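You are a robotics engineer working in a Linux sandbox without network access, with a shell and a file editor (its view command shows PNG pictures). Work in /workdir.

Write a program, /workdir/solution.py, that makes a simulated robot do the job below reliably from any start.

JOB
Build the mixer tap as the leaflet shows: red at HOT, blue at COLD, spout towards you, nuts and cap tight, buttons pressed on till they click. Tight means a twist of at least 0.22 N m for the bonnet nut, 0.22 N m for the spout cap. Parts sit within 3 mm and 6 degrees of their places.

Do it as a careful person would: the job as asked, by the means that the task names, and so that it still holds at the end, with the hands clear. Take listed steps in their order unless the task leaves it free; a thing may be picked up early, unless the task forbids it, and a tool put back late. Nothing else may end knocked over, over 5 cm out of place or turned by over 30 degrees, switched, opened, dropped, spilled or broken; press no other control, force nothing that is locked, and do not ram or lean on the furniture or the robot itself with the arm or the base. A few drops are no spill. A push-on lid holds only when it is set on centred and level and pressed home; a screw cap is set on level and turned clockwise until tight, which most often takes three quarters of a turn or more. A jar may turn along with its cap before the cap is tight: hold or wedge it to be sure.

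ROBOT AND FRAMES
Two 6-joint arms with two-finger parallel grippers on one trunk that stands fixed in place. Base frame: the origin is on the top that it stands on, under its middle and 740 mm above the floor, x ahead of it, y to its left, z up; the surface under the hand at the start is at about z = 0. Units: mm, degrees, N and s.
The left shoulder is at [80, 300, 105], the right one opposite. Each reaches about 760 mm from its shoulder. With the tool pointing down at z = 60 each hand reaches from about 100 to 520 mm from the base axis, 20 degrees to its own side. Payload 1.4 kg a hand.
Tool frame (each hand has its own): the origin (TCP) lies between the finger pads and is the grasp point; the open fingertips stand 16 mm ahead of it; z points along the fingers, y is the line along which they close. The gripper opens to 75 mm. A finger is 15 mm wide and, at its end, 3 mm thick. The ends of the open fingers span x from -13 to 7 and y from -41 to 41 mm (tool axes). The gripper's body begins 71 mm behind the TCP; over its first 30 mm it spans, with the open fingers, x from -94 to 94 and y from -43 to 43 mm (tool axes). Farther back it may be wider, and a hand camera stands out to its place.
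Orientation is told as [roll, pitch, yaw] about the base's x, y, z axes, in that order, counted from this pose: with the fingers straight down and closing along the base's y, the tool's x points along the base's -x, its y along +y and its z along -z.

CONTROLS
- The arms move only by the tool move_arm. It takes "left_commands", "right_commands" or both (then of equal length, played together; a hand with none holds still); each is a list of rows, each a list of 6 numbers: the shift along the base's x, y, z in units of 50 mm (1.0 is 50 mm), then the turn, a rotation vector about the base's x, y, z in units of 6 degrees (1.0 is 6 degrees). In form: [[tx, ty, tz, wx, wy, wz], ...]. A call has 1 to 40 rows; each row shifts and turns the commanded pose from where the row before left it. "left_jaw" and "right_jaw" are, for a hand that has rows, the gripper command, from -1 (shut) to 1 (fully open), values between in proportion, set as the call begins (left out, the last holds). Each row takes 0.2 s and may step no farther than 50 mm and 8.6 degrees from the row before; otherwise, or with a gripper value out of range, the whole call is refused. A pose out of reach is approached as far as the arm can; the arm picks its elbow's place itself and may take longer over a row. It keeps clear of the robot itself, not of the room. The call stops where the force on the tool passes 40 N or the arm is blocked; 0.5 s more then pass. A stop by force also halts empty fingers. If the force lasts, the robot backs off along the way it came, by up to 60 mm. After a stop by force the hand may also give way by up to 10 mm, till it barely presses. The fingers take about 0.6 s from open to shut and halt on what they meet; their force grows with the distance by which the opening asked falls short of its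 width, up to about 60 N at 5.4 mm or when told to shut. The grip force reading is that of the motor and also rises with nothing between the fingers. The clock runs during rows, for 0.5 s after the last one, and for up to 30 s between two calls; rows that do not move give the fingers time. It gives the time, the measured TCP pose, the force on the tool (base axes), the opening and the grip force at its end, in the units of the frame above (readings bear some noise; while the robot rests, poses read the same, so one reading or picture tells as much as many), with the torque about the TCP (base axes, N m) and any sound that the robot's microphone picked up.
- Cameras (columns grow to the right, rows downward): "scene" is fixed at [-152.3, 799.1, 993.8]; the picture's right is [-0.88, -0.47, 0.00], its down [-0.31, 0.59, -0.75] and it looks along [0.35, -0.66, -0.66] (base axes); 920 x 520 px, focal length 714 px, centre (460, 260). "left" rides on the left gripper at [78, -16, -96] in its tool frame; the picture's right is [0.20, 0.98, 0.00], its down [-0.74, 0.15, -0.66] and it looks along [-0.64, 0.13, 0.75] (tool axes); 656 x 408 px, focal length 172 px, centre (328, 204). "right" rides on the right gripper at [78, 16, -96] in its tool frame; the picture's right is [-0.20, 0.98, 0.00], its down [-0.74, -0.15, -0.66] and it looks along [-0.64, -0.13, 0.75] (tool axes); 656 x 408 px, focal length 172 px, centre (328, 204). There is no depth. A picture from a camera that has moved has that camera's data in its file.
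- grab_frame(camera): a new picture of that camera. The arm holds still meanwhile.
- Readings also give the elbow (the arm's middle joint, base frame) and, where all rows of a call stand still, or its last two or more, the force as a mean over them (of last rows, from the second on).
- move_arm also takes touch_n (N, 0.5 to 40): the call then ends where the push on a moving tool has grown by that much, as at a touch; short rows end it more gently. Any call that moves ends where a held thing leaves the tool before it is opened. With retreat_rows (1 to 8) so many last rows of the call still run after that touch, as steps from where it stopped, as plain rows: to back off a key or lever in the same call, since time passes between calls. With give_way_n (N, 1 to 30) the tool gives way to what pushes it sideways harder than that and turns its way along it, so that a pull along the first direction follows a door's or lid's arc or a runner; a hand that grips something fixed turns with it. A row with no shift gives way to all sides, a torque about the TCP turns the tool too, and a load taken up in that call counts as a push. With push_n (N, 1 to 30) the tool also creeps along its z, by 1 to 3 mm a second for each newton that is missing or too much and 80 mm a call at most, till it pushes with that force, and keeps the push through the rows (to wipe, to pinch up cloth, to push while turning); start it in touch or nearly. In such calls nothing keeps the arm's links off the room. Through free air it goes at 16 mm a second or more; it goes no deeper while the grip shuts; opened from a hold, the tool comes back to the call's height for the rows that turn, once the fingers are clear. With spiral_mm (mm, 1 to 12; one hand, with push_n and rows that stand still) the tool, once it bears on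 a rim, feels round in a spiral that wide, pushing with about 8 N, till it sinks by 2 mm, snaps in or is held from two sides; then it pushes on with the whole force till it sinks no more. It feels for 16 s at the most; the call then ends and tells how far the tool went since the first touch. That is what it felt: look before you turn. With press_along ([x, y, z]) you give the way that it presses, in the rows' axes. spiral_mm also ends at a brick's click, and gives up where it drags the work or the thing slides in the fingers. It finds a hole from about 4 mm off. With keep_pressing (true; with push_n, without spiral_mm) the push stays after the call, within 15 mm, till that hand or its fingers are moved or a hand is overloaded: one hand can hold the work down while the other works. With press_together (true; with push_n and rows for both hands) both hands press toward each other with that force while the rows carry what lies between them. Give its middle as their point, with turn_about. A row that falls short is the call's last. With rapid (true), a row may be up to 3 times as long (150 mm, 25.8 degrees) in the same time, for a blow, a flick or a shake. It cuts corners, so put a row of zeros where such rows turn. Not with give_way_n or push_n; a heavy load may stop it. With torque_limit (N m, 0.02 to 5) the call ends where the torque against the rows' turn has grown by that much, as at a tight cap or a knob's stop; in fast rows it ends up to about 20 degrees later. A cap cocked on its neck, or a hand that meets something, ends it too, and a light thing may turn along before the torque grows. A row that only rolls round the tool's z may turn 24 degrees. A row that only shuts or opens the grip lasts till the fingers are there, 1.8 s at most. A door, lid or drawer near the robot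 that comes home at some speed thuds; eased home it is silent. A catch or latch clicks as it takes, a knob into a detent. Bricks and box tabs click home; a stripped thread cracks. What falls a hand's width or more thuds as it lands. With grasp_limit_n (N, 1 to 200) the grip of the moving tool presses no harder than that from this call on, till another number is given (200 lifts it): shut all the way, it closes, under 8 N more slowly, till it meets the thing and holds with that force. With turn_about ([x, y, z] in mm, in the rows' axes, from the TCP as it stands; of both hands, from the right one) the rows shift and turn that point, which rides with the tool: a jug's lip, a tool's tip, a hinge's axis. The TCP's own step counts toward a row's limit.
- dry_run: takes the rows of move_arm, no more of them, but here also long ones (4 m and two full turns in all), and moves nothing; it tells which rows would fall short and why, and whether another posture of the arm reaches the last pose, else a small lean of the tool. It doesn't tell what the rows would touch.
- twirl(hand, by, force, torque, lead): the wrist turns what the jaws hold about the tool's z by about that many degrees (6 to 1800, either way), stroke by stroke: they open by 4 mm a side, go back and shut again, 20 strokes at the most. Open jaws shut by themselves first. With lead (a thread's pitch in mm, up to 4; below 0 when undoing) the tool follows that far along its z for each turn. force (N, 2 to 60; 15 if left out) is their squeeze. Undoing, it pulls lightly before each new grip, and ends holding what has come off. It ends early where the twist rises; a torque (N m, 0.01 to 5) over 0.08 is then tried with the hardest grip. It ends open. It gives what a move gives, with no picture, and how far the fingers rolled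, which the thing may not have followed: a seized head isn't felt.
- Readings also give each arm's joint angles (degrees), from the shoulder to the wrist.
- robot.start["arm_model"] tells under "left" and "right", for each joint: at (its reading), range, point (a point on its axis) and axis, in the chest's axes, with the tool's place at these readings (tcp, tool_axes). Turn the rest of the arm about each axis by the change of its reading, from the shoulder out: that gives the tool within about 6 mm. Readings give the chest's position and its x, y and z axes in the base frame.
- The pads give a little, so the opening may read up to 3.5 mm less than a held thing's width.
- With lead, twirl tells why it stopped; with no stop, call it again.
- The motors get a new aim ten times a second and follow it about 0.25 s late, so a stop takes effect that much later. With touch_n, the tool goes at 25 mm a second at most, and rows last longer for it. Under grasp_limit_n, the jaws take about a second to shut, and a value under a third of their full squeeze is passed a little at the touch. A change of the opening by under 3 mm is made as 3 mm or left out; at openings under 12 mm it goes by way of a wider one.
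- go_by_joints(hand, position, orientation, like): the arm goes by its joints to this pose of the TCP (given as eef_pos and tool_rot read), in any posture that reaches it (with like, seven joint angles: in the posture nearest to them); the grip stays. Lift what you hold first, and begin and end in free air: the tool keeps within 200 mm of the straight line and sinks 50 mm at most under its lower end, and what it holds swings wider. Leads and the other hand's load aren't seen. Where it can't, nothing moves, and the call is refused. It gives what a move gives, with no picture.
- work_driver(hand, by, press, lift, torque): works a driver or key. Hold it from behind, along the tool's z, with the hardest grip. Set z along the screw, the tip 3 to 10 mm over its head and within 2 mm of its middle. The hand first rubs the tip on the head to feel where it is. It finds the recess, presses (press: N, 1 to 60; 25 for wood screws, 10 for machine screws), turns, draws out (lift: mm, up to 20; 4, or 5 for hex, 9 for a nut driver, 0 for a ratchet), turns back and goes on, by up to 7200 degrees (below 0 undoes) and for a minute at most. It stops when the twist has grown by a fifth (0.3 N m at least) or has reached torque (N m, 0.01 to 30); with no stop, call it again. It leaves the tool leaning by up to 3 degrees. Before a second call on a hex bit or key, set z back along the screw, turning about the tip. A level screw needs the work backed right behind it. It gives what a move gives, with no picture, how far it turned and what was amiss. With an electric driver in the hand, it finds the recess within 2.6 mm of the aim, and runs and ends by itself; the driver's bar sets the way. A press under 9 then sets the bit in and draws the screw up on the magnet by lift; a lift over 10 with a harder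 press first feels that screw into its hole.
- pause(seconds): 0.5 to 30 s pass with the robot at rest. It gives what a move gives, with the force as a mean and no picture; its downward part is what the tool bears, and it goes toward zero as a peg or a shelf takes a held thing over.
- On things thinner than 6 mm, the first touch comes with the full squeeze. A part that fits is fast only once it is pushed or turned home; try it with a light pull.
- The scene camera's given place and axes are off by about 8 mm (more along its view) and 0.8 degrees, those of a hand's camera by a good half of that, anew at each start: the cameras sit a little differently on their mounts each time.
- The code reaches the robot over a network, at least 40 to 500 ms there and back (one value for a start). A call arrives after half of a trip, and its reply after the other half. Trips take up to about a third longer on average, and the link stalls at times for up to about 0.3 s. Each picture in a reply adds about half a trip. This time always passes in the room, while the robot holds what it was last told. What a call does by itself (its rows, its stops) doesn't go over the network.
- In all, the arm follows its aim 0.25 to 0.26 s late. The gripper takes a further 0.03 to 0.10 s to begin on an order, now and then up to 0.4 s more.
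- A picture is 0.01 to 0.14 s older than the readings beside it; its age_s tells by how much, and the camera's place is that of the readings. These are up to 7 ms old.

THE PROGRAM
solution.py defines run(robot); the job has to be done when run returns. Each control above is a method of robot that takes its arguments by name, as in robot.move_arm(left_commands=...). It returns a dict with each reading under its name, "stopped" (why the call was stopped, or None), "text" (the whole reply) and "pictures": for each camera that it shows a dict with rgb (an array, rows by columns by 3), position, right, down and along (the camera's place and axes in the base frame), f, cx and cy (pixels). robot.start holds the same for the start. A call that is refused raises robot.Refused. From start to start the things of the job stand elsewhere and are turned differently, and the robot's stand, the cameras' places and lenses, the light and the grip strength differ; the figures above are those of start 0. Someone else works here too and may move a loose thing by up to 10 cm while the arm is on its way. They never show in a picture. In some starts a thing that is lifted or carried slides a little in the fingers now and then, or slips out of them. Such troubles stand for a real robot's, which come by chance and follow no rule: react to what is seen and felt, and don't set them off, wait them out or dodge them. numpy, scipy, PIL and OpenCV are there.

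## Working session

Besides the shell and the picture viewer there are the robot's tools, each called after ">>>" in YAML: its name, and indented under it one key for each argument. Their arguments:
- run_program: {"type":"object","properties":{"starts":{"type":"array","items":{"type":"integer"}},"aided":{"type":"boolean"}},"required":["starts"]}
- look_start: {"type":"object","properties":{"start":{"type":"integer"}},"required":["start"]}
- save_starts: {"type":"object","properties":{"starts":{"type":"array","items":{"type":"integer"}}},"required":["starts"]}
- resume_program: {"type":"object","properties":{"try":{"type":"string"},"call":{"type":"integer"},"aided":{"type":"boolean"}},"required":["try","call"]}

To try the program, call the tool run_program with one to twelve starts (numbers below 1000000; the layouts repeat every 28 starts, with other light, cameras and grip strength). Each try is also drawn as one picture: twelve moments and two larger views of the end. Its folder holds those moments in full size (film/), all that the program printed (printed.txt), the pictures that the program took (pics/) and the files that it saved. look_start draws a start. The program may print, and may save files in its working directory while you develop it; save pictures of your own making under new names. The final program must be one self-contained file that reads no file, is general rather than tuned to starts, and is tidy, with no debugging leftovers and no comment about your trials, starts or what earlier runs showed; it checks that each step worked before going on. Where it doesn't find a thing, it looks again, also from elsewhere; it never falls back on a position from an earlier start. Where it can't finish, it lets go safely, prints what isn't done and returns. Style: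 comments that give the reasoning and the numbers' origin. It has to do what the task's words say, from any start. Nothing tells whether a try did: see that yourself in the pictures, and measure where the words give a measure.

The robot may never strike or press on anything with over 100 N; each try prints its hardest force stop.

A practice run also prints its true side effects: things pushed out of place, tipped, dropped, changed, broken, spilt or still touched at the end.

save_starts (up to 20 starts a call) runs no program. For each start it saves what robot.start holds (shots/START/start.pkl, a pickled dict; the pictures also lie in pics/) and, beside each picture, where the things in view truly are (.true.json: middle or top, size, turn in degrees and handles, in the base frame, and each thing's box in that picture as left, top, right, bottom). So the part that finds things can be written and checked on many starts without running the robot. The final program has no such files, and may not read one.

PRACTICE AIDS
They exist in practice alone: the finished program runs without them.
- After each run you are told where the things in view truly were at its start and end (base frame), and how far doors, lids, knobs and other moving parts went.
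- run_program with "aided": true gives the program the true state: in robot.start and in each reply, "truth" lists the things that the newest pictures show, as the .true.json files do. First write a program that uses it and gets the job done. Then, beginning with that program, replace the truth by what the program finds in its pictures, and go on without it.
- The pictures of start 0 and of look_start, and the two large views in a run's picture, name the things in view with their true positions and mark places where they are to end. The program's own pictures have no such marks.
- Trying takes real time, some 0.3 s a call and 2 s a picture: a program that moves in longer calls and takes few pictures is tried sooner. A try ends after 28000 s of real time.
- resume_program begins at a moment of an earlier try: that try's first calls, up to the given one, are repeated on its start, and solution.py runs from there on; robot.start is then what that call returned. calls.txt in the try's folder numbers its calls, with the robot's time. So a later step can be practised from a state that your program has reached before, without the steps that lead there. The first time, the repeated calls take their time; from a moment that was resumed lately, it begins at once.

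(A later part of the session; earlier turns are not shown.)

```bash
cd /workdir && cat src/30_vision.py
```

```text
# ---------------------------------------------------------------------------- seeing

def sample(image, uv):
    """Bilinear look-up at the pixel positions uv (two leading axes), zero outside."""
    return cv2.remap(image, uv.astype(np.float32), None, cv2.INTER_LINEAR)


class Thing:
    """A shape with a pose: in the base frame or, while it is held, in its hand's tool frame."""

    def __init__(self, name, shape, p=None, R=np.eye(3)):
        self.name, self.shape, self.p, self.R, self.hand = name, shape, p, R, None
        self.slots = self.swell_slot = None  # where the scene keeps its uncertainty
        self.swell = 0.0       # share by which light and blur make it look larger than it is
        self.last_place = np.array([300.0, -100.0, 0.0])
        self.loose = True      # someone may move it, and it may slip
        self.sought = False    # whether it has been looked for since it was lost
        self.tried = []        # places and yaws at which a hand has had a go at it
        self.support = None    # share of its edges that the last picture showed, if in view
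        self.firm = 1.0        # the same in the first picture since it last shifted in the hand

    def pose(self):
        if self.hand is None:
            return self.p, self.R
        return self.hand.p + self.hand.R @ self.p, self.hand.R @ self.R

    def middle(self):
        p, R = self.pose()
        return p + R @ self.shape.middle

    def lose(self):
        self.last_place, self.p, self.hand = self.pose()[0], None, None
        self.loose, self.sought = True, False


class Model:
    """How far an arm's readings are from the truth; the pictures teach it."""
    OFFSET, SLACK, SAG = slice(0, 6), slice(6, 12), slice(12, 18)
    SHIFT, TILT, MOUNT = slice(18, 21), slice(21, 23), slice(23, 29)
    # Spreads in mm and degrees, from fitting camera poses to pictures of known things.
    # Slack is the part of a joint's error that changes from move to move.
    PLAY = np.array([0.1, 0.12, 0.12, 0.25, 0.25, 0.25])
    SPREAD = np.r_[1, 1, 1.5, 2.5, 2.5, 2.5, PLAY, 0, 1, 1, 2, 2, 0, 7, 5, 4, 0.7, 1.2,
                   4, 4, 4, 0.6, 0.6, 0.6]

    def __init__(self, scene, start, name):
        self.name, self.side = name, 1 if name == "right" else -1
        self.chain = Chain(start["arm_model"][name], np.array(start["chest position"]))
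        self.errors, self.slots = np.zeros(len(self.SPREAD)), scene.reserve(self.SPREAD)
        self.fingers = scene.add(name + " fingers", hand_shape(self.side, 75), swell=0)
        self.fingers.p, self.fingers.hand, self.fingers.loose = np.zeros(3), self, False
        # The position readings have a bias that the cameras' places have not.
        self.bias = np.zeros(3)
        self.note(start)
        picture, (p, R) = start["pictures"][name], self.read
        self.lens = np.array([78.3, 16.3 * self.side, -96]), R.T @ camera_axes(picture)
        self.bias = np.array(picture["position"]) - R @ self.lens[0] - p
        self.note(start)
        self.last_seen = self.q
        scene.hands.append(self)

    def note(self, reply):
        """Takes over a reply's readings."""
        angles = Rotation.from_euler("xyz", reply[self.name + "_tool_rot"], degrees=True)
        self.read = np.array(reply[self.name + "_eef_pos"]) + self.bias, angles.as_matrix() @ TOOL_DOWN
        listed = np.array(reply[self.name + "_joint angles"])[JOINTS]
        self.q = self.chain.inverse(*self.read, listed)[0]
        self.opening = reply[self.name + "_gripper_width"]
        self.finger_force = reply[self.name + "_finger_force"]
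        self.force = np.array(reply[self.name + "_contact_force"])
        self.locate()

    def bent(self, q):
        """What to add to the joint readings q, and the levers of the hand's weight."""
        p, R, axes, points = self.chain.forward(q)
        levers = (np.cross(UP, p - 110 * R[:, 2] - points) * axes).sum(1) / 300
        e = self.errors
        return e[self.OFFSET] + e[self.SLACK] + e[self.SAG] * levers, levers

    def stand(self):
        """The turn and shift that take the arm's own frame to the world."""
        tilt, foot = turn(np.r_[self.errors[self.TILT], 0]), self.chain.points[0]
        return tilt, foot - tilt @ foot + self.errors[self.SHIFT]

    def locate(self):
        """Works out the tool's true pose, and the motion that each error gives it."""
        bend, levers = self.bent(self.q)
        p, R, axes, points = self.chain.forward(self.q + bend)
        tilt, shift = self.stand()
        self.p, self.R = tilt @ p + shift, tilt @ R
        joints = twists(axes, points + shift)
        self.motions = np.hstack([joints, joints, joints * levers,
                                  free_twists(self.chain.points[0])[:, :5], np.zeros((6, 6))])

    def camera(self):
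        mount = self.errors[self.MOUNT]
        return self.p + self.R @ (self.lens[0] + mount[:3]), self.R @ turn(mount[3:]) @ self.lens[1]


def camera_axes(picture):
    rough = np.array([picture["right"], picture["down"], picture["along"]]).T
    return Rotation.from_matrix(rough).as_matrix()


class View:
    """A hand camera's picture, prepared for finding edges."""

    def __init__(self, hand, picture):
        self.hand, self.rgb, self.focal = hand, picture["rgb"], picture["f"]
        self.centre = np.array([picture["cx"], picture["cy"]]) - 0.5
        R = camera_axes(picture) @ hand.lens[1].T
        self.tcp = np.array(picture["position"]) - R @ hand.lens[0]
        self.q = hand.chain.inverse(self.tcp, R, hand.q)[0]
        self.opening, self.tint = hand.opening, None
        # Brightness and two colour differences, scaled to a common exposure.
        rgb = cv2.GaussianBlur(self.rgb.astype(np.float32), (0, 0), 0.7)
        rgb *= 150 / np.percentile(rgb[::4, ::4].mean(2), 80)
        self.image = cv2.transform(rgb, np.array([[1 / 3] * 3, [1.5, -1.5, 0], [0, 1.5, -1.5]]))
        # The edges' direction as a doubled angle, so that dark-to-light equals light-to-dark;
        # slopes well over 5 grey levels a pixel, twice the wood's grain, all count alike.
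        smooth = cv2.GaussianBlur(self.image, (0, 0), 0.6)
        gx, gy = cv2.Sobel(smooth, -1, 1, 0) / 8, cv2.Sobel(smooth, -1, 0, 1) / 8
        xx, yy, xy = (gx * gx).sum(2), (gy * gy).sum(2), (gx * gy).sum(2)
        self.grain = np.dstack([xx - yy, 2 * xy]) / (xx + yy + 25)[..., None]

    def project(self, points):
        local = (points - self.eye) @ self.axes
        return local[..., :2] / np.maximum(local[..., 2:], 1) * self.focal + self.centre

    def normals(self, points, tangents):
        """Where edge samples fall in the picture, and the edges' normals there."""
        uv = self.project(points)
        along = self.project(points + 0.2 * tangents) - uv
        along /= np.linalg.norm(along, axis=-1, keepdims=True) + 1e-9
        return uv, along[..., ::-1] * (1, -1)

    def pulls(self, points, normals):
        """n x 6: pixels that points move along the normals for a motion (shift, spin)."""
        local = (points - self.eye) @ self.axes
        outward = (normals * local[:, :2]).sum(1) / local[:, 2]
        pull = np.c_[normals, -outward] * (self.focal / local[:, 2:]) @ self.axes.T
        return np.hstack([pull, np.cross(points, pull)])

    def inside(self, points, border=4):
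        uv = self.project(points)
        ahead = (points - self.eye) @ self.axes[:, 2] > 25
        return ahead & (np.abs(uv - self.centre) < self.centre - border).all(-1)

    def mask(self, things):
        """Notes which pixels are clear of these things, with a margin."""
        covered = np.zeros(self.rgb.shape[:2], np.uint8)
        for thing in things:
            p, R = thing.pose()
            for solid in thing.shape.solids:
                uv = np.clip(self.project(solid.corners @ R.T + p), -5000, 5000)
                cv2.fillConvexPoly(covered, cv2.convexHull(uv.round().astype(np.int32)), 1)
        self.clear = 1 - cv2.dilate(covered, np.ones((7, 7))).astype(np.float32)

    def agreement(self, uv, normals):
        """From -1 to 1: how well the picture has edges with these normals at uv."""
        grain = sample(self.grain, uv)
        return (grain[..., 0] * (normals[..., 0] ** 2 - normals[..., 1] ** 2)
                + grain[..., 1] * 2 * normals[..., 0] * normals[..., 1])

    def nearest_edges(self, uv, normals, reach):
        """Pixels along each normal to the nearest clear edge, and a trust in it from 0 to 1."""
        steps = np.arange(-reach - 1.5, reach + 1.6, 0.5)
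        profile = sample(self.image, uv[:, None] + steps[:, None] * normals[:, None])
        slope = np.linalg.norm(profile[:, 2:] - profile[:, :-2], axis=2)
        slope, steps = (slope[:, :-2] + 2 * slope[:, 1:-1] + slope[:, 2:]) / 4, steps[3:-3]
        before, here, after = slope[:, :-2], slope[:, 1:-1], slope[:, 2:]
        merit = ((here >= before) & (here > after)) * np.minimum(here, 15)
        merit = merit * np.exp(-0.5 * (steps / (0.6 * reach)) ** 2)
        best = np.arange(len(uv)), merit.argmax(1)
        a, b, c = before[best], here[best], after[best]
        fine = np.clip(0.5 * (a - c) / np.minimum(a - 2 * b + c, -1e-6), -0.5, 0.5)
        return steps[best[1]] + 0.5 * fine, (merit[best] > 0) * np.clip((b - 2) / 5, 0, 1)


class Scene:
    """All poses and both arms' errors, with their joint uncertainty: a Kalman filter.

    Each picture is explained by the edges of the things that are known. That finds the
    camera, and so the fingers, among the things to some tenths of a millimetre, where the
    readings alone are off by a centimetre."""
    SLIDE = (1.5, 0.1, 2, 0.2, 3, 0.2)  # a held part can shift and turn only along the pads

    def __init__(self):
        self.cov = np.zeros((0, 0))
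        self.things, self.hands, self.props = [], [], []

    def reserve(self, spread):
        first = len(self.cov)
        self.cov = np.pad(self.cov, (0, len(spread)))
        slots = slice(first, len(self.cov))
        self.loosen(slots, spread)
        return slots

    def loosen(self, slots, spread):
        self.cov[slots, slots] += np.diag(np.square(spread, dtype=float))

    def add(self, name, shape, swell=0.5):
        """A thing whose place isn't known yet; its edges may seem so many mm too far out."""
        thing = Thing(name, shape)
        thing.slots = self.reserve(np.zeros(6))
        thing.swell_slot = self.reserve([swell / shape.size]).start
        self.things.append(thing)
        return thing

    def put(self, thing, p, R, spread, hand=None):
        """Gives a thing a fresh pose; the spread is in mm along, then degrees about, the axes."""
        thing.p, thing.R, thing.hand = np.array(p, float), R, hand
        self.cov[thing.slots], self.cov[:, thing.slots] = 0, 0
        self.loosen(thing.slots, spread)

    def pin(self, thing):
        """Lets a fixed thing define the frame from now on."""
        rows = self.cov[thing.slots]
        self.cov -= rows.T @ np.linalg.solve(rows[:, thing.slots] + 1e-6 * np.eye(6), rows)

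    def known(self):
        return [thing for thing in self.things if thing.p is not None]

    def apply(self, step):
        for hand in self.hands:
            hand.errors += step[hand.slots]
            hand.locate()
        for thing in self.known():
            thing.p = thing.p + step[thing.slots][:3]
            thing.R = turn(step[thing.slots][3:]) @ thing.R
            thing.swell += step[thing.swell_slot]

    def motions(self, thing, view):
        """6 x state: how each unknown moves the thing against the camera."""
        motions, hand = np.zeros((6, len(self.cov))), view.hand
        motions[:, thing.slots] = free_twists(thing.pose()[0], hand.R if thing.hand else np.eye(3))
        motions[:3, thing.swell_slot] = view.eye - thing.middle()  # larger looks like nearer
        if thing.hand is None:
            motions[:, hand.slots] = -hand.motions
        motions[:, hand.slots][:, hand.MOUNT] = -free_twists(view.eye, hand.R)
        return motions

    def hidden(self, points, view, things, owners=None):
        hidden = ~view.inside(points)
        for number, thing in enumerate(things + self.props):
            p, R = thing.pose()
            local, eye = (points - p) @ R, (view.eye - p) @ R
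            # Edges lie on solids, so these shrink a little; but keep clear of the fingers' outline.
            grow = np.full(len(points), 0.5 if thing is view.hand.fingers else -0.6)
            if owners is not None:
                grow[owners == number] = -0.6
            for solid in thing.shape.solids:
                hidden |= solid.hides(local, eye, grow)
        return hidden

    def in_sight(self, view):
        """The edge samples that the camera should see, by thing, in the thing's frame."""
        things = [t for t in self.known() if t.hand in (None, view.hand)]
        marks, points = [], []
        for thing in things:
            p, R = thing.pose()
            marks.append(thing.shape.edges((view.eye - p) @ R))
            points.append(marks[-1][:, :3] @ R.T + p)
        owners = np.concatenate([np.full(len(m), k) for k, m in enumerate(marks)])
        shown = ~self.hidden(np.vstack(points), view, things, owners)
        sight = {thing: marks[k][shown[owners == k]] for k, thing in enumerate(things)}
        if view.opening < 30 or any(t.hand and t.loose for t in things):
            del sight[view.hand.fingers]  # they cover each other, and bend on what they hold
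        return {thing: marks for thing, marks in sight.items() if len(marks) >= 6}

    @staticmethod
    def drawn(thing, marks, view):
        p, R = thing.pose()
        points = marks[:, :3] @ R.T + p + thing.swell * (view.eye - thing.middle())
        return (points, *view.normals(points, marks[:, 3:6] @ R.T))

    def support(self, thing, marks, view):
        """The share of a thing's edge samples that have an edge of the picture under them."""
        _, uv, normals = self.drawn(thing, marks, view)
        off, trust = view.nearest_edges(uv, normals, 1.5)
        along = view.agreement(uv[None], normals[None])[0]
        return np.mean((np.abs(off) < 0.9) & (trust > 0.3) & (along > 0.1))

    def patches(self, view, sight):
        """For each patch: its thing, its shift by the unknowns, and the shifts that match it."""
        found = []
        for thing, marks in sight.items():
            points, uv, normals = self.drawn(thing, marks, view)
            motions = self.motions(thing, view)
            for patch in np.unique(marks[marks[:, 6] >= 0, 6]):
                mine = marks[:, 6] == patch
                if mine.sum() < 6:
                    continue
                middle = points[mine].mean(0)
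                shift = view.pulls(np.array([middle, middle]), np.eye(2)) @ motions
                reach = int(np.clip(3.5 * np.sqrt(np.trace(shift @ self.cov @ shift.T)), 4, 36))
                steps = np.arange(-reach, reach + 1.0)
                grid = np.stack(np.meshgrid(steps, steps), -1).reshape(-1, 2)
                score = view.agreement(grid[:, None] + uv[mine], normals[mine]).mean(1)
                square = score.reshape(len(steps), -1)
                peaks = np.flatnonzero(square == cv2.dilate(square, np.ones((5, 5))))
                peaks = peaks[np.argsort(-score[peaks])[:10]]
                # Samples closer than 4 pixels repeat each other; clutter alone scores about 0.25.
                count = min(mine.sum() * view.focal / np.linalg.norm(middle - view.eye), mine.sum(), 40)
                spread = 0.6 * np.linalg.inv(normals[mine].T @ normals[mine] / mine.sum() + 0.005 * np.eye(2))
                found.append((thing, shift, grid[peaks], (score[peaks] - 0.25) * count, spread))
        return sorted(found, key=lambda patch: -patch[3][0])

    def match(self, view, sight):
        """The correction that best explains where the patches are, and the things it shows.

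        A beam search: each patch that is matched narrows where the others may be."""
        patches = self.patches(view, sight)
        if not patches:
            return np.zeros(len(self.cov)), set()
        shifts = np.vstack([patch[1] for patch in patches])
        joint = shifts @ self.cov @ shifts.T
        for k, patch in enumerate(patches):
            joint[2 * k:2 * k + 2, 2 * k:2 * k + 2] += patch[4]
        beam = [(0.0, np.zeros(len(joint)), joint, {})]
        for k, (_, _, peaks, worth, spread) in enumerate(patches):
            pair, grown = slice(2 * k, 2 * k + 2), list(beam)
            for score, mean, cov, picks in beam:
                inverse, off = np.linalg.inv(cov[pair, pair]), peaks - mean[pair]
                gain = (worth - 0.5 * ((off @ inverse) * off).sum(1)
                        + 0.5 * np.log(np.linalg.det(inverse @ spread)))
                lever = cov[:, pair] @ inverse
                for j in np.flatnonzero(gain > (-4 if len(picks) < 2 else 0))[:4]:
                    grown.append((score + gain[j], mean + lever @ off[j], cov - lever @ cov[pair],
                                  {**picks, k: peaks[j]}))
            beam = sorted(grown, key=lambda guess: -guess[0])[:16]
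        picks = beam[0][3]
        if not picks:
            return np.zeros(len(self.cov)), set()
        rows = np.array([(2 * k, 2 * k + 1) for k in picks]).ravel()
        weights = np.linalg.solve(joint[np.ix_(rows, rows)], np.concatenate(list(picks.values())))
        return self.cov @ shifts[rows].T @ weights, {patches[k][0] for k in picks}

    def evidence(self, view, sight, reach):
        """Information matrix and vector that the edges give on the unknowns."""
        matrix, vector = np.zeros_like(self.cov), np.zeros(len(self.cov))
        for thing, marks in sight.items():
            points, uv, normals = self.drawn(thing, marks, view)
            off, trust = view.nearest_edges(uv, normals, reach)
            pulls = view.pulls(points, normals)
            weight = trust / (1 + (off / (0.3 * reach)) ** 2) / 0.5 ** 2  # half a pixel a sample
            own, pull = (pulls.T * weight) @ pulls, (pulls.T * weight) @ off
            # Light and blur move all of a thing's edges alike, however many samples there are:
            # by about 0.2 pixels across the view, and in depth as if it were that much larger.
            middle = points.mean(0)
            depth = np.linalg.norm(middle - view.eye)
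            size = np.linalg.norm(points - middle, axis=1).mean()
            blur = 0.2 * depth / view.focal
            common = free_twists(middle, aligning(UP, middle - view.eye)) * blur
            common *= np.r_[1, 1, max(1, depth / size / 2), np.full(3, 1 / size / RAD)]
            damp = np.linalg.inv(np.eye(6) + own @ common @ common.T)
            motions = self.motions(thing, view)
            matrix += motions.T @ damp @ own @ motions
            vector += motions.T @ damp @ pull
        return matrix, vector

    def absorb(self, view):
        """Fits the scene to a picture and notes how well each thing in view showed."""
        hand = view.hand
        kept = np.exp(-np.abs(view.q - hand.last_seen).sum() / 40)  # slack changes as joints turn
        slack = np.arange(len(self.cov))[hand.slots][hand.SLACK]
        hand.errors[hand.SLACK] *= kept
        self.cov[slack] *= kept
        self.cov[:, slack] *= kept
        self.cov[slack, slack] += hand.PLAY ** 2 * (1.2 - kept ** 2)
        hand.q = hand.last_seen = view.q
        hand.fingers.shape = hand_shape(hand.side, round(view.opening, 1))

        def shift(step):
            self.apply(step)
            view.eye, view.axes = hand.camera()

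        shift(np.zeros(len(self.cov)))
        sight = self.in_sight(view)
        slid = [thing for thing, marks in sight.items() if thing.hand and thing.loose
                and self.support(thing, marks, view) < 0.8 * thing.firm]
        for thing in slid:
            self.loosen(thing.slots, self.SLIDE)
        total, matched = self.match(view, sight)
        shift(total)
        view.sight = self.in_sight(view)
        used = {thing: marks for thing, marks in view.sight.items() if thing in matched}
        for reach in (3, 2.5, 2, 2, 1.5, 1.5):
            matrix, vector = self.evidence(view, used, reach)
            gain = self.cov @ np.linalg.inv(np.eye(len(total)) + matrix @ self.cov)
            step = gain @ (vector + matrix @ total) - total
            shift(step)
            total = total + step
        self.cov = (gain + gain.T) / 2
        view.mask([thing for thing in self.known() if thing.hand is hand])
        for thing in self.things:
            thing.support = None
        for thing, marks in view.sight.items():
            thing.support = self.support(thing, marks, view)
        for thing in slid:
            thing.firm = max(thing.support or 0, 0.5)
```

```bash
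cd /workdir && cat src/35_find.py hook.py build.py smoke.py st.py lg.sh cr.py
```

```text
# ---------------------------------------------------------------------------- finding

# The part of the table that the arms reach, as a grid of cells.
CELL, CORNER = 2.0, np.array([40.0, -580.0])
XS, YS = np.arange(CORNER[0], 720, CELL), np.arange(CORNER[1], 440, CELL)
GRID = np.stack(np.meshgrid(XS, YS, indexing="ij"), -1)

# Middle and half width of each colour, as logarithms of brightness, red/green and blue/green,
# all counted from those of the table's wood: that takes out the light and the camera's cast.
COLOURS = {
    "wood": ((-0.2, 0, 0), (0.8, 0.08, 0.15)),
    "teak": ((-0.7, 0.12, 0.07), (0.3, 0.09, 0.15)),
    "dark": ((-0.8, -0.16, 0.3), (0.55, 0.12, 0.17)),
    "pale": ((0.3, -0.16, 0.28), (0.65, 0.1, 0.14)),
    "white": ((0.6, -0.16, 0.28), (0.4, 0.1, 0.14)),
    "brass": ((-0.3, 0.1, -0.95), (0.9, 0.25, 0.65)),
    "red": ((-0.6, 0.9, 0.1), (0.8, 0.55, 0.45)),
    "blue": ((-0.5, -0.55, 0.9), (0.8, 0.5, 0.45)),
}


def at_height(xy, z):
    return np.concatenate([xy, np.full(xy.shape[:-1] + (1,), z)], -1)


class Search:
    """Looks for things in several pictures at once: first by colour, then by their edges."""

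    def __init__(self, scene, views):
        self.scene, self.views, self.layers, self.maps = scene, views, {}, {}
        for view in views:
            if view.tint is None:
                view.tint = self.tint(view)

    @staticmethod
    def tint(view):
        """A picture's colours, counted from the commonest warm colour on the table."""
        logs = np.log(cv2.GaussianBlur(view.rgb.astype(np.float32), (0, 0), 0.7) + 4)
        tint = cv2.transform(logs, np.array([[1 / 3] * 3, [1, -1, 0], [0, -1, 1]]))
        spots = at_height(GRID[40:230:5, 60:-90:5].reshape(-1, 2), 0)
        uv = view.project(spots[view.inside(spots)])[None]
        seen = sample(tint, uv)[0][sample(view.clear, uv)[0] > 0.5] if uv.size else np.zeros((0, 3))
        seen = seen[seen[:, 2] < -0.28]
        if len(seen) < 30:
            return np.full_like(tint, 9)
        some = seen[::len(seen) // 200 + 1]
        crowd = np.exp(-(((some[:, None] - some) / (0.25, 0.04, 0.07)) ** 2).sum(2)).sum(1)
        alike = (np.abs(seen - some[crowd.argmax()]) < (0.4, 0.08, 0.15)).all(1)
        return tint - np.median(seen[alike], 0)

    def looks(self, colour, z):
        """For each picture: how much each cell at height z has the colour, and how well it is seen."""
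        points = at_height(GRID, z).astype(np.float32)
        middle, width = np.array(COLOURS[colour], np.float32)
        for view in self.views:
            if (view, colour) not in self.maps:
                distance = (((view.tint - middle) / width) ** 2).sum(2)
                self.maps[view, colour] = np.dstack([1 / (1 + distance ** 3), view.clear])
            local = (points - view.eye.astype(np.float32)) @ view.axes.astype(np.float32)
            depth = np.maximum(local[..., 2:], 1)
            found = sample(self.maps[view, colour], local[..., :2] / depth * view.focal + view.centre)
            yield found[..., 0], found[..., 1] * (250 ** 2 / (local * local).sum(2)) ** 1.5

    def layer(self, colour, z):
        """The same as a mean over the pictures, the nearer ones counting for more."""
        key = colour, round(z / 2) * 2
        if key not in self.layers:
            looks = list(self.looks(*key))
            self.layers[key] = sum(a * b for a, b in looks) / (sum(b for _, b in looks) + 0.02)
        return self.layers[key]

    def by_colour(self, shape, z, attitudes, area, count=8):
        """The likeliest poses of a shape with its origin at height z: (score, p, R)."""
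        best, which = np.zeros(GRID.shape[:2], np.float32), np.zeros(GRID.shape[:2], int)
        for number, R in enumerate(attitudes):
            score = np.zeros_like(best)
            for colour, point, weight in shape.skin:
                x, y, up = R @ point
                move = np.array([[1, 0, -round(y / CELL)], [0, 1, -round(x / CELL)]], np.float32)
                score += weight * cv2.warpAffine(self.layer(colour, z + up), move, best.shape[::-1],
                                                 flags=cv2.INTER_NEAREST)
            which[score > best] = number
            best = np.maximum(best, score)
        best = cv2.GaussianBlur(best, (0, 0), 0.7) * area
        peaks = np.argwhere((best == cv2.dilate(best, np.ones((11, 11)))) & (best > 0.08))
        peaks = sorted(map(tuple, peaks), key=lambda cell: -best[cell])[:count]
        return [(best[cell], np.r_[GRID[cell], z], attitudes[which[cell]]) for cell in peaks]

    def by_edges(self, shape, p, R, turns):
        """The pose near by at which the shape's edges are met best: (score, p, R)."""
        others = [t for t in self.scene.known() if t.hand is None] + [Thing("guess", shape, p, R)]
        sights = []
        for view in sorted(self.views, key=lambda view: np.linalg.norm(view.eye - p))[:7]:
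            marks = shape.edges((view.eye - p) @ R)
            points = marks[:, :3] @ R.T + p
            shown = ~self.scene.hidden(points, view, others)
            shown &= sample(view.clear, view.project(points)[None])[0] > 0.9
            if shown.sum() > 0.25 * len(marks):
                normals = view.normals(points[shown], marks[shown, 3:6] @ R.T)[1]
                weight = shown.mean() * (250 / np.linalg.norm(view.eye - p)) ** 2
                sights.append((view, points[shown] - p, normals, weight))
        best = (0.0, p, 0.0)
        for step, count in ((1.5, 4), (0.5, 2)) if sights else ():
            steps = np.arange(-count, count + 1) * step
            places = best[1] + at_height(np.stack(np.meshgrid(steps, steps), -1).reshape(-1, 2), 0)
            for angle in best[2] + (steps / 2 if turns else np.zeros(1)):
                score = sum(weight * view.agreement(view.project(
                    places[:, None] + offsets @ turn(angle * UP).T), normals).mean(1)
                    for view, offsets, normals, weight in sights)
                score = score / (sum(sight[3] for sight in sights) + 0.1)
                if score.max() > best[0]:
                    best = (score.max(), places[score.argmax()], angle)
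        return best[0], best[1], turn(best[2] * UP) @ R

    def candidates(self, shape, z, attitudes, area):
        """Poses that both colour and edges speak for, the best first: (colour, edges, p, R)."""
        found = [(colour, *self.by_edges(shape, p, R, len(attitudes) > 1))
                 for colour, p, R in self.by_colour(shape, z, attitudes, area)]
        return sorted(found, key=lambda guess: -guess[0] ** 0.5 * guess[1])


# ---- development hook (not part of the final program)
import pickle, time as _time, sys as _sys, traceback as _tb, os as _os, json as _json
F_LOG = open("log.txt", "w", buffering=1)
np.set_printoptions(suppress=True, precision=1, linewidth=200, legacy="1.25")
def log(*a): _print(*a, file=F_LOG)
_print = print
def print(*a): log("!!", *a); _print(*a)
DEV = dict(job=None, n=0, calls=0, part=None, t0=_time.time(), start=None)
_os.makedirs("ov", exist_ok=True)
def _who():
    f = _sys._getframe(2); names = []
    while f and len(names) < 2:
        if f.f_code.co_name not in ("send", "follow", "call", "_w", "go", "<lambda>", "watch", "_f", "confirm", "rise"): names.append(f.f_code.co_name)
        f = f.f_back
    return "/".join(names[::-1])
def _rel(p):
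    j = DEV["job"]
    return (p - j.body.p) @ j.body.R if j and j.body.p is not None else p
def _tilt(R): return np.array([R[0, 2], R[1, 2]]) / RAD
_call, _look, _plan, _init, _do, _run, _cand, _survey = Arm.call, Arm.look, Job.plan, Job.__init__, Job.do, run, Search.candidates, Job.survey
def call(self, control, **k):
    DEV["calls"] += 1
    r = _call(self, control, **k)
    extra = [l.split("; the commanded")[0].replace("the force on the tool changed by as much as was asked", "TOUCH") for l in r["text"].split("\n") if not l.startswith(("left_", "right_", "t:", "chest", "right joints", "left joints", "stops so far"))]
    o = {a: (round(b, 2) if isinstance(b, float) else b) for a, b in k.items() if "commands" not in a}
    log(f"  {r['t']:.0f} #{DEV['calls']} {self.name[0]} {_who()} {len(k.get(self.name + '_commands', []))}", o or "", "tcp", _rel(self.p), "F", self.force, f"w {self.opening} g {self.finger_force}", *(["foot", _rel(self.load.pose()[0])] if self.load else []), *[e[:330] for e in extra])
    return r
def look(self):
    DEV["calls"] += 1
    v = _look(self); DEV["n"] += 1; t = self.load or DEV["part"]
    weak = {x.name: round(x.support, 2) for x, m in v.sight.items() if x.support < .4 and len(m) > 20 and np.linalg.norm(x.pose()[0] - v.eye) < 300}
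    log(f"  LOOK {DEV['n']} {_who()}", *([t.name, "sup", t.support and round(t.support, 2), "at", _rel(t.pose()[0]), "tilt", _tilt(t.pose()[1]), "hd", round(heading(t.pose()[1]), 1), f"sw {t.swell * t.shape.size:.2f}"] + (["inhand", t.p, round(np.arctan2(t.R[0, 2], -t.R[2, 2]) / RAD, 1)] if t.hand else []) if t is not None and t.p is not None else []), weak or "")
    pickle.dump(dict(rgb=v.rgb, eye=v.eye, axes=v.axes, focal=v.focal, centre=v.centre, q=v.q, tool=(self.p, self.R), opening=v.opening, hand=self.name,
                     things=[(x.name, *x.pose(), x.hand is not None, v.sight.get(x), x.support, x.swell) for x in self.scene.known()]), open(f"ov/{DEV['n']}.pkl", "wb"))
    return v
def plan(self, arm, part, *a, **k):
    r = _plan(self, arm, part, *a, **k); log("  PLAN", arm.name, part.name, part.p, r and np.array(r[:4], float)); return r
def cand(self, shape, z, *a):
    r = _cand(self, shape, z, *a)
    log("  CAND", [k for k, s in SHAPES.items() if s is shape], z, len(self.views), [(round(float(c[0]), 2), round(float(c[1]), 2), c[2][:2].round().tolist()) for c in r[:3]]); return r
def init(self, robot):
    _init(self, robot); DEV["job"] = self; DEV["start"] = robot.start
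_TK = ("p", "R", "swell", "loose", "firm", "last_place", "sought"); _AK = ("errors", "last_seen", "order", "in_step", "bias", "reply", "q", "read")
def _save(j, k):
    pickle.dump(dict(start=DEV["start"], cov=j.scene.cov, ground=j.ground, props=[(n, t.p, t.R) for t in j.scene.props for n in [next(a for a, b in PROPS.items() if b is t.shape)]], k=k, calls=DEV["calls"], things=[{a: getattr(t, a) for a in _TK} for t in j.scene.things],
                     arms=[{a: getattr(h, a) for a in _AK} for h in (j.right, j.left)]), open(f"state{k}.pkl", "wb"))
def _restore(robot, path):
    s = pickle.load(open(path, "rb"))
    class R: start = s["start"]
    j = Job(R); j.scene.cov, j.ground = s["cov"], s["ground"]; DEV["calls"] = s["calls"]
    for t, d in zip(j.scene.things, s["things"]): t.__dict__.update(d)
    j.scene.props = [Thing('prop', PROPS[n], p, R) for n, p, R in s.get('props', [])]
    for h, d in zip((j.right, j.left), s["arms"]): h.__dict__.update(d); h.robot = robot; h.note(h.reply)
    return j, s["k"]
def _steps(j, a, b):
    for name, post, home in LEAFLET[a:b]: j.do(min((p for p in j.parts if p.name == name and p.loose), key=j.covered), post, home)
def do(self, part, post, home):
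    k = LEAFLET.index((part.name, post, home)); _save(self, k)
    DEV["part"] = part; log(f"== {part.name} {post} step {k} call {DEV['calls']} real {_time.time() - DEV['t0']:.0f}s"); return _do(self, part, post, home)
Arm.call, Arm.look, Job.plan, Job.__init__, Job.do, Search.candidates = call, look, plan, init, do, cand
def run(robot):
    try:
        if "arm_model" in robot.start and robot.start.get("t", 0) < 1: _run(robot)
        else:
            c = _json.load(open("/workdir/resume.json")); j, k = _restore(robot, f"/workdir/runs/{c['run']}/state{c['k']}.pkl")
            _steps(j, k, c.get('to', len(LEAFLET)))
            j.finish() if 'to' not in c else j.park(j.right)
    except Exception: log(_tb.format_exc())
    j = DEV["job"]
    if j.ground is not None: cv2.imwrite("ground.png", np.clip(relief(j.standing(), j.ground) * 2, 0, 255).astype(np.uint8)[::-1, ::-1])
    log("END", f"real {_time.time() - DEV['t0']:.0f}s", [(t.name, _rel(t.pose()[0])) for t in j.parts if t.p is not None])
import glob,re,sys
s=''.join(open(f).read() for f in sorted(glob.glob('/workdir/src/[0-9]*.py')))
s=re.sub(r'\bF\(([-0-9.]+)\)',r'\1',s)
for f in sys.argv[1:]: s+=open(f).read()
compile(s,'solution.py','exec'); open('/workdir/solution.py','w').write(s)
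# runs solution.py against an ideal arm whose cameras draw the program's own belief; catches coding slips only
import sys,os,pickle,runpy,numpy as np,cv2,copy
from scipy.spatial.transform import Rotation as Ro
run,k=sys.argv[1],int(sys.argv[2]) if len(sys.argv)>2 else -1
os.makedirs('/tmp/smoke',exist_ok=True); os.chdir('/tmp/smoke')
G=runpy.run_path('/workdir/solution.py'); G=G['Arm'].send.__globals__
class Fake:
    class Refused(Exception): pass
    def __init__(s,start,reply):
        s.start=start; s.r={a:copy.deepcopy(b) for a,b in reply.items() if a not in('pictures','arm_model')}; s.n=0; s.job=None
        s.ch={h:G['Chain'](start['arm_model'][h],np.array(start['chest position'])) for h in('left','right')}
    def pose(s,h): return np.array(s.r[h+'_eef_pos']),Ro.from_euler('xyz',s.r[h+'_tool_rot'],degrees=True).as_matrix()
    def move_arm(s,**a):
        s.r['text']='heard: snap' if 'push_n' in a else ''; s.r['stopped']=None
        for h in('left','right'):
            if h+'_commands' not in a: continue
            assert 1<=len(a[h+'_commands'])<=40
            p,R=s.pose(h); q=np.array(s.r[h+'_joint angles'])
            for row in a[h+'_commands']:
                row=np.array(row,float); assert np.linalg.norm(row[:3])<=1 and np.linalg.norm(row[3:])*6<=8.6
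                p=p+row[:3]*50; R=G['turn'](row[3:]*6)@R; q[G['JOINTS']]=s.ch[h].inverse(p,R@G['TOOL_DOWN'],q[G['JOINTS']])[0]; s.r['t']+=.2
            s.r[h+'_eef_pos']=list(p); s.r[h+'_tool_rot']=list(Ro.from_matrix(R).as_euler('xyz',degrees=True)); s.r[h+'_joint angles']=list(q)
            if h+'_jaw' in a:
                w=(a[h+'_jaw']+1)*37.5; s.r[h+'_finger_force']=0
                if w==0 and a.get('grasp_limit_n',0)>20: w=G['KINDS'][G['DEV']['part'].name].width-1.5; s.r[h+'_finger_force']=38
                s.r[h+'_gripper_width']=w
        return copy.deepcopy(s.r)
    def twirl(s,**a): return dict(s.r,text='the twist at the wrist rose to the torque asked for')
    def pause(s,**a): return s.r
    def grab_frame(s,camera):
        s.n+=1
        if k<0 and s.n<=15: rgb=pickle.load(open(f'/workdir/runs/{run}/ov/{s.n}.pkl','rb'))['rgb']
        arm=getattr(G['DEV']['job'],camera); p,R=arm.read; A=R@arm.lens[1]
        if k>=0 or s.n>15:
            rgb=np.full((408,656,3),(160,120,80),np.uint8); G['Scene'].support=lambda *a:.8
        return dict(text='',pictures={camera:dict(rgb=rgb,position=list(p+R@arm.lens[0]),right=A[:,0],down=A[:,1],along=A[:,2],f=172.,cx=328.,cy=204.)})
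if k<0:
    st=pickle.load(open(f"/workdir/shots/{int(run.split('start')[1])%28}/start.pkl",'rb')); G['run'](Fake(st,st))
else:
    S=pickle.load(open(f'/workdir/runs/{run}/state{k}.pkl','rb')); f=Fake(S['start'],S['arms'][0]['reply'])
    for a,b in S['arms'][1]['reply'].items():
        if a.startswith('left_'): f.r[a]=b
    j,k=G['_restore'](f,f'/workdir/runs/{run}/state{k}.pkl')
    G['_steps'](j,k,int(sys.argv[3]) if len(sys.argv)>3 else 19)
    if len(sys.argv)<=3: j.finish()
os.system("grep -E '^(==|!!|Trace|END|  File|[A-Za-z]*Error|  PLAN)' log.txt | cut -c1-170")
from dev import *
def restore(run,k):
    s=pickle.load(open(f'/workdir/runs/{run}/state{k}.pkl','rb'))
    class R: start=s['start']
    j=Job(R); j.ground=s['ground']
    if s['cov'].shape==j.scene.cov.shape: j.scene.cov=s['cov']
    for t,d in zip(j.scene.things,s['things']): t.__dict__.update(d)
    for h,d in zip((j.right,j.left),s['arms']): h.__dict__.update(d); h.note(h.reply)
    return j
_restore0=restore
def restore(run,k):
    j=_restore0(run,k); s=pickle.load(open(f'/workdir/runs/{run}/state{k}.pkl','rb'))
    j.scene.props=[Thing('prop',PROPS[n],p,R) for n,p,R in s.get('props',[])]
    return j
#!/bin/bash
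# lg.sh run_dir step [width] : one step of the log
awk -v a="step $2 " 'f&&index($0,"== ")==1{exit} index($0,"== ")==1&&index($0,a){f=1} f' runs/$1/log.txt | sed -e "s/ (right hand)//; s/'//g; s/  */ /g; s/\[ /[/g; s/ \]/]/g" | cut -c1-${3:-190}
# cr.py run name size half n1 n2 ... : crops round a thing from ov pickles
from util import *
import sys,pickle
def crop(run,n,name,size,half,dots=False,which=None):
    d=pickle.load(open(f'/workdir/runs/{run}/ov/{n}.pkl','rb'))
    def pr(P):
        l=(P-d['eye'])@d['axes']; return l[...,:2]/l[...,2:]*d['focal']+d['centre']
    if isinstance(name,str):
        c=[t for t in d['things'] if t[0]==name]; t=min(c,key=lambda t:np.linalg.norm(t[1]-d['tool'][0])); P=t[1]+t[2][:,2]*8
    else: P=name
    c=pr(P); k=size/(2*half*d['focal']/np.linalg.norm(P-d['eye']))
    M=np.array([[-k,0,size/2+k*c[0]],[0,-k,size/2+k*c[1]]]); im=cv2.warpAffine(d['rgb'],M,(size,size),flags=cv2.INTER_CUBIC); im=(255*(im/255)**.7).astype(np.uint8)
    if dots:
        for t in d['things']:
            if t[4] is not None:
                for q in pr(t[4][:,:3]@t[2].T+t[1])@M[:,:2].T+M[:,2]: cv2.circle(im,tuple(np.round(q*8).astype(int)),9,(0,255,0),-1,cv2.LINE_AA,3)
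    cv2.putText(im,str(n),(2,12),0,.45,(255,255,0)); return im
if __name__=='__main__':
    run,size=sys.argv[1],int(sys.argv[2]); ims=[]
    for a in sys.argv[3:]:
        name,half,ns=a.split(':')[:3]
        ims+=[crop(run,n,name,size,float(half),a.endswith(':d')) for n in ns.split(',')]
    grid(ims,1600//size,'/workdir/v/a.png')
```

View /workdir/start0/pics/000_scene.png

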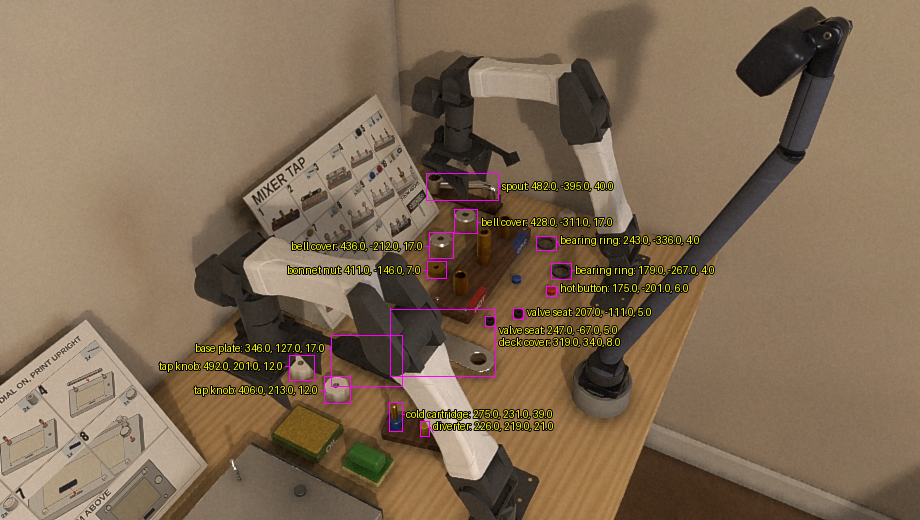

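```bash
cd /workdir && ls runs/014_start36 runs/014_start36/film | head -60; ./lg.sh 014_start36 18 230 | grep -v settle
```

```text
runs/014_start36:
calls.txt
film
film.png
ground.png
log.txt
ov
pics
printed.txt
solution.py
state0.pkl
state1.pkl
state10.pkl
state11.pkl
state12.pkl
state13.pkl
state14.pkl
state15.pkl
state16.pkl
state17.pkl
state18.pkl
state2.pkl
state3.pkl
state4.pkl
state5.pkl
state6.pkl
state7.pkl
state8.pkl
state9.pkl

runs/014_start36/film:
00_0s.png
01_37s.png
02_86s.png
03_125s.png
04_176s.png
05_268s.png
06_454s.png
07_660s.png
08_860s.png
09_1005s.png
10_1174s.png
11_1365s.png
== spout cap 0.0 step 18 call 649 real 1401s
 PLAN right spout cap [164.6 -273.5 -0.5] [9.8 0. -30. 30.]
 1179 #650 r approach/travel 15 {right_jaw: 0.65} tcp [-158.4 -87.8 43.] F [-0.6 -1. 0.9] w 62.0 g 0.0
 LOOK 230 take/approach spout cap sup 0.89 at [-159.3 -86.4 -0.5] tilt [0. 0.] hd -0.2 sw -0.11 {spout: 0.34}
 1180 #652 r take/approach 5 tcp [-159.2 -86.8 21.9] F [0.3 0. 0.1] w 62.0 g 0.0
 LOOK 231 take/approach spout cap sup 0.88 at [-159.3 -86.4 -0.5] tilt [0. 0.] hd -0.2 sw -0.10 {body: 0.39, spout: 0.36}
 1186 #656 r place/take 5 {grasp_limit_n: 40, right_jaw: -1.0} tcp [-159.2 -86.4 19.1] F [0.5 0.4 1.2] w 39.6 g 34.3
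 1187 #657 r place/take 4 tcp [-159.3 -86.3 33.7] F [0.2 -0.6 -0.9] w 39.6 g 33.7 foot [-159.3 -86.2 14.1]
 LOOK 232 place/take spout cap sup 0.85 at [-160. -86.4 14.] tilt [-1.3 0.6] hd -0.3 sw -0.11 inhand [0.6 -0.3 19.9] 1.0 {spout: 0.3}
 1192 #659 r insert/travel 16 tcp [1. 0.7 137.3] F [0.4 1.8 -0.4] w 39.6 g 34.1 foot [0.3 0.1 117.4]
 LOOK 233 place/insert spout cap sup 0.82 at [-0.2 -0.2 118.] tilt [-0.2 -0.1] hd 59.7 sw -0.11 inhand [0.6 -0.3 19.9] 1.1 
 LOOK 234 insert/align spout cap sup 0.79 at [1.7 1.3 111.6] tilt [-0.1 -0.1] hd 60.2 sw -0.11 inhand [0.5 -0.3 19.9] 1.2 
 LOOK 235 insert/align spout cap sup 0.82 at [-0.4 0.5 110.9] tilt [0.1 0.] hd 60.2 sw -0.11 inhand [0.5 -0.3 19.9] 1.2 
 LOOK 236 insert/align spout cap sup 0.78 at [0.3 0.6 111.4] tilt [0. -0.1] hd 60.2 sw -0.11 inhand [0.5 -0.3 19.9] 1.2 
 1202 #670 r insert/touch 6 {touch_n: 10} tcp [1.2 0.8 122.6] F [-0.1 0.1 0.8] w 39.6 g 34.0 foot [0.6 0.1 102.7]
 LOOK 237 insert/arrived spout cap sup 0.78 at [0.4 0.1 103.] tilt [-0.2 0.] hd 60.3 sw -0.11 inhand [0.5 -0.3 19.9] 1.4 
 1204 #672 r place/let_go 4 {right_jaw: 0.33} tcp [1. 0.9 123.] F [-1.9 -0.5 -1.2] w 49.6 g 0.1
 1206 #673 r place/withdraw 5 tcp [-0.5 0.7 149.] F [-0.3 -0.7 -1.2] w 49.6 g 0.0
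 LOOK 238 mount/place spout cap sup 0.86 at [-0. -0.1 103.9] tilt [-0.7 -0.1] hd 60.3 sw -0.11 
 1209 #675 r straighten/travel 11 {right_jaw: 0.07} tcp [-113.3 -3.4 141.5] F [0.4 0.9 0.7] w 39.6 g 0.0
 LOOK 239 mount/straighten spout cap sup 0.78 at [0.1 -0. 103.5] tilt [-0.7 -0.2] hd 60.3 sw -0.10 
 1212 #677 r approach/travel 11 {right_jaw: 0.65} tcp [0.3 0. 146.6] F [0.3 0.6 0.7] w 61.6 g 0.0
 LOOK 240 tighten/approach spout cap sup 0.83 at [0.1 -0. 103.5] tilt [-0.9 -0.2] hd 60.3 sw -0.10 
 1214 #679 r tighten/approach 5 tcp [0.4 0.1 124.7] F [1.5 0. 1.7] w 61.6 g 0.2
 LOOK 241 tighten/approach spout cap sup 0.81 at [0.2 -0. 103.4] tilt [-1. -0.1] hd 60.3 sw -0.11 
 1249 #683 r mount/tighten 0 {hand: right, by: 360, force: 25, torque: 0.35, lead: 2} tcp [1.7 4.1 115.8] F [1.5 0.4 0.] w 60.8 g 0.0 fingers rolled: 360.0 strokes: 3
 LOOK 242 mount/tighten spout cap sup 0.79 at [-0.1 0. 102.1] tilt [-0.4 -0.1] hd -0.0 sw -0.10 
 1284 #688 r mount/tighten 0 {hand: right, by: 360, force: 25, torque: 0.35, lead: 2} tcp [1.3 3.8 117.1] F [0.5 -0.9 -0.2] w 60.5 g 0.0 fingers rolled: 360.0 strokes: 4
 LOOK 243 mount/tighten spout cap sup 0.81 at [0. 0. 100.5] tilt [-0.6 -0.] hd -0.0 sw -0.10 
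 1319 #693 r mount/tighten 0 {hand: right, by: 360, force: 25, torque: 0.35, lead: 2} tcp [-0. 3.6 113.9] F [-0.4 0.1 -1.2] w 60.5 g 0.0 fingers rolled: 360.0 strokes: 4
 LOOK 244 mount/tighten spout cap sup 0.88 at [-0.3 0.1 99.1] tilt [-0.4 -0.1] hd 0.0 sw -0.10 
 1339 #698 r mount/tighten 0 {hand: right, by: 360, force: 25, torque: 0.35, lead: 2} tcp [0. -0.4 116.8] F [1.6 1.3 0.1] w 60.0 g 0.0 fingers rolled: 34.0 strokes: 2 stopped: the twist at the wrist rose to the torque asked for
 LOOK 245 mount/tighten spout cap sup 0.85 at [-0.2 0. 98.8] tilt [-0.4 -0.3] hd 0.0 sw -0.10 
 1357 #703 r mount/tighten 0 {hand: right, by: 90, force: 25, torque: 0.35, lead: 2} tcp [0.7 -0.5 119.] F [1.2 -0.1 0.4] w 60.1 g 0.1 fingers rolled: 0.0 strokes: 2 stopped: the twist at the wrist rose to the torque asked for
 LOOK 246 mount/tighten spout cap sup 0.86 at [-0.2 0. 98.9] tilt [-0.4 -0.3] hd 0.0 sw -0.10 
 1359 #705 r tighten/withdraw 5 tcp [0. -0.7 144.3] F [-0.3 -0.6 0.5] w 60.1 g 0.1
 1362 #706 r straighten/travel 11 {right_jaw: 0.07} tcp [-112.8 -2.5 140.8] F [1.2 0.2 -0.2] w 40.1 g 0.0
 LOOK 247 finish/straighten spout cap sup 0.8 at [-0.1 0.1 98.8] tilt [-0.5 -0.4] hd 0.0 sw -0.10 {spout: 0.38}
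 1365 #708 r finish/park 11 tcp [-91.7 -112.9 161.4] F [-1.3 -0.5 -0.1] w 40.1 g 0.1
END real 1725s [(base plate, array([0.1, 0.1, 30.5])), (deck cover, array([-0.4, -0.1, 34.8])), (valve seat, array([-0., -100., 38.])), (valve seat, array([0., 100., 38.])), (hot cartridge, array([0.3, 99.8, 47.3])), (cold cartrid
```

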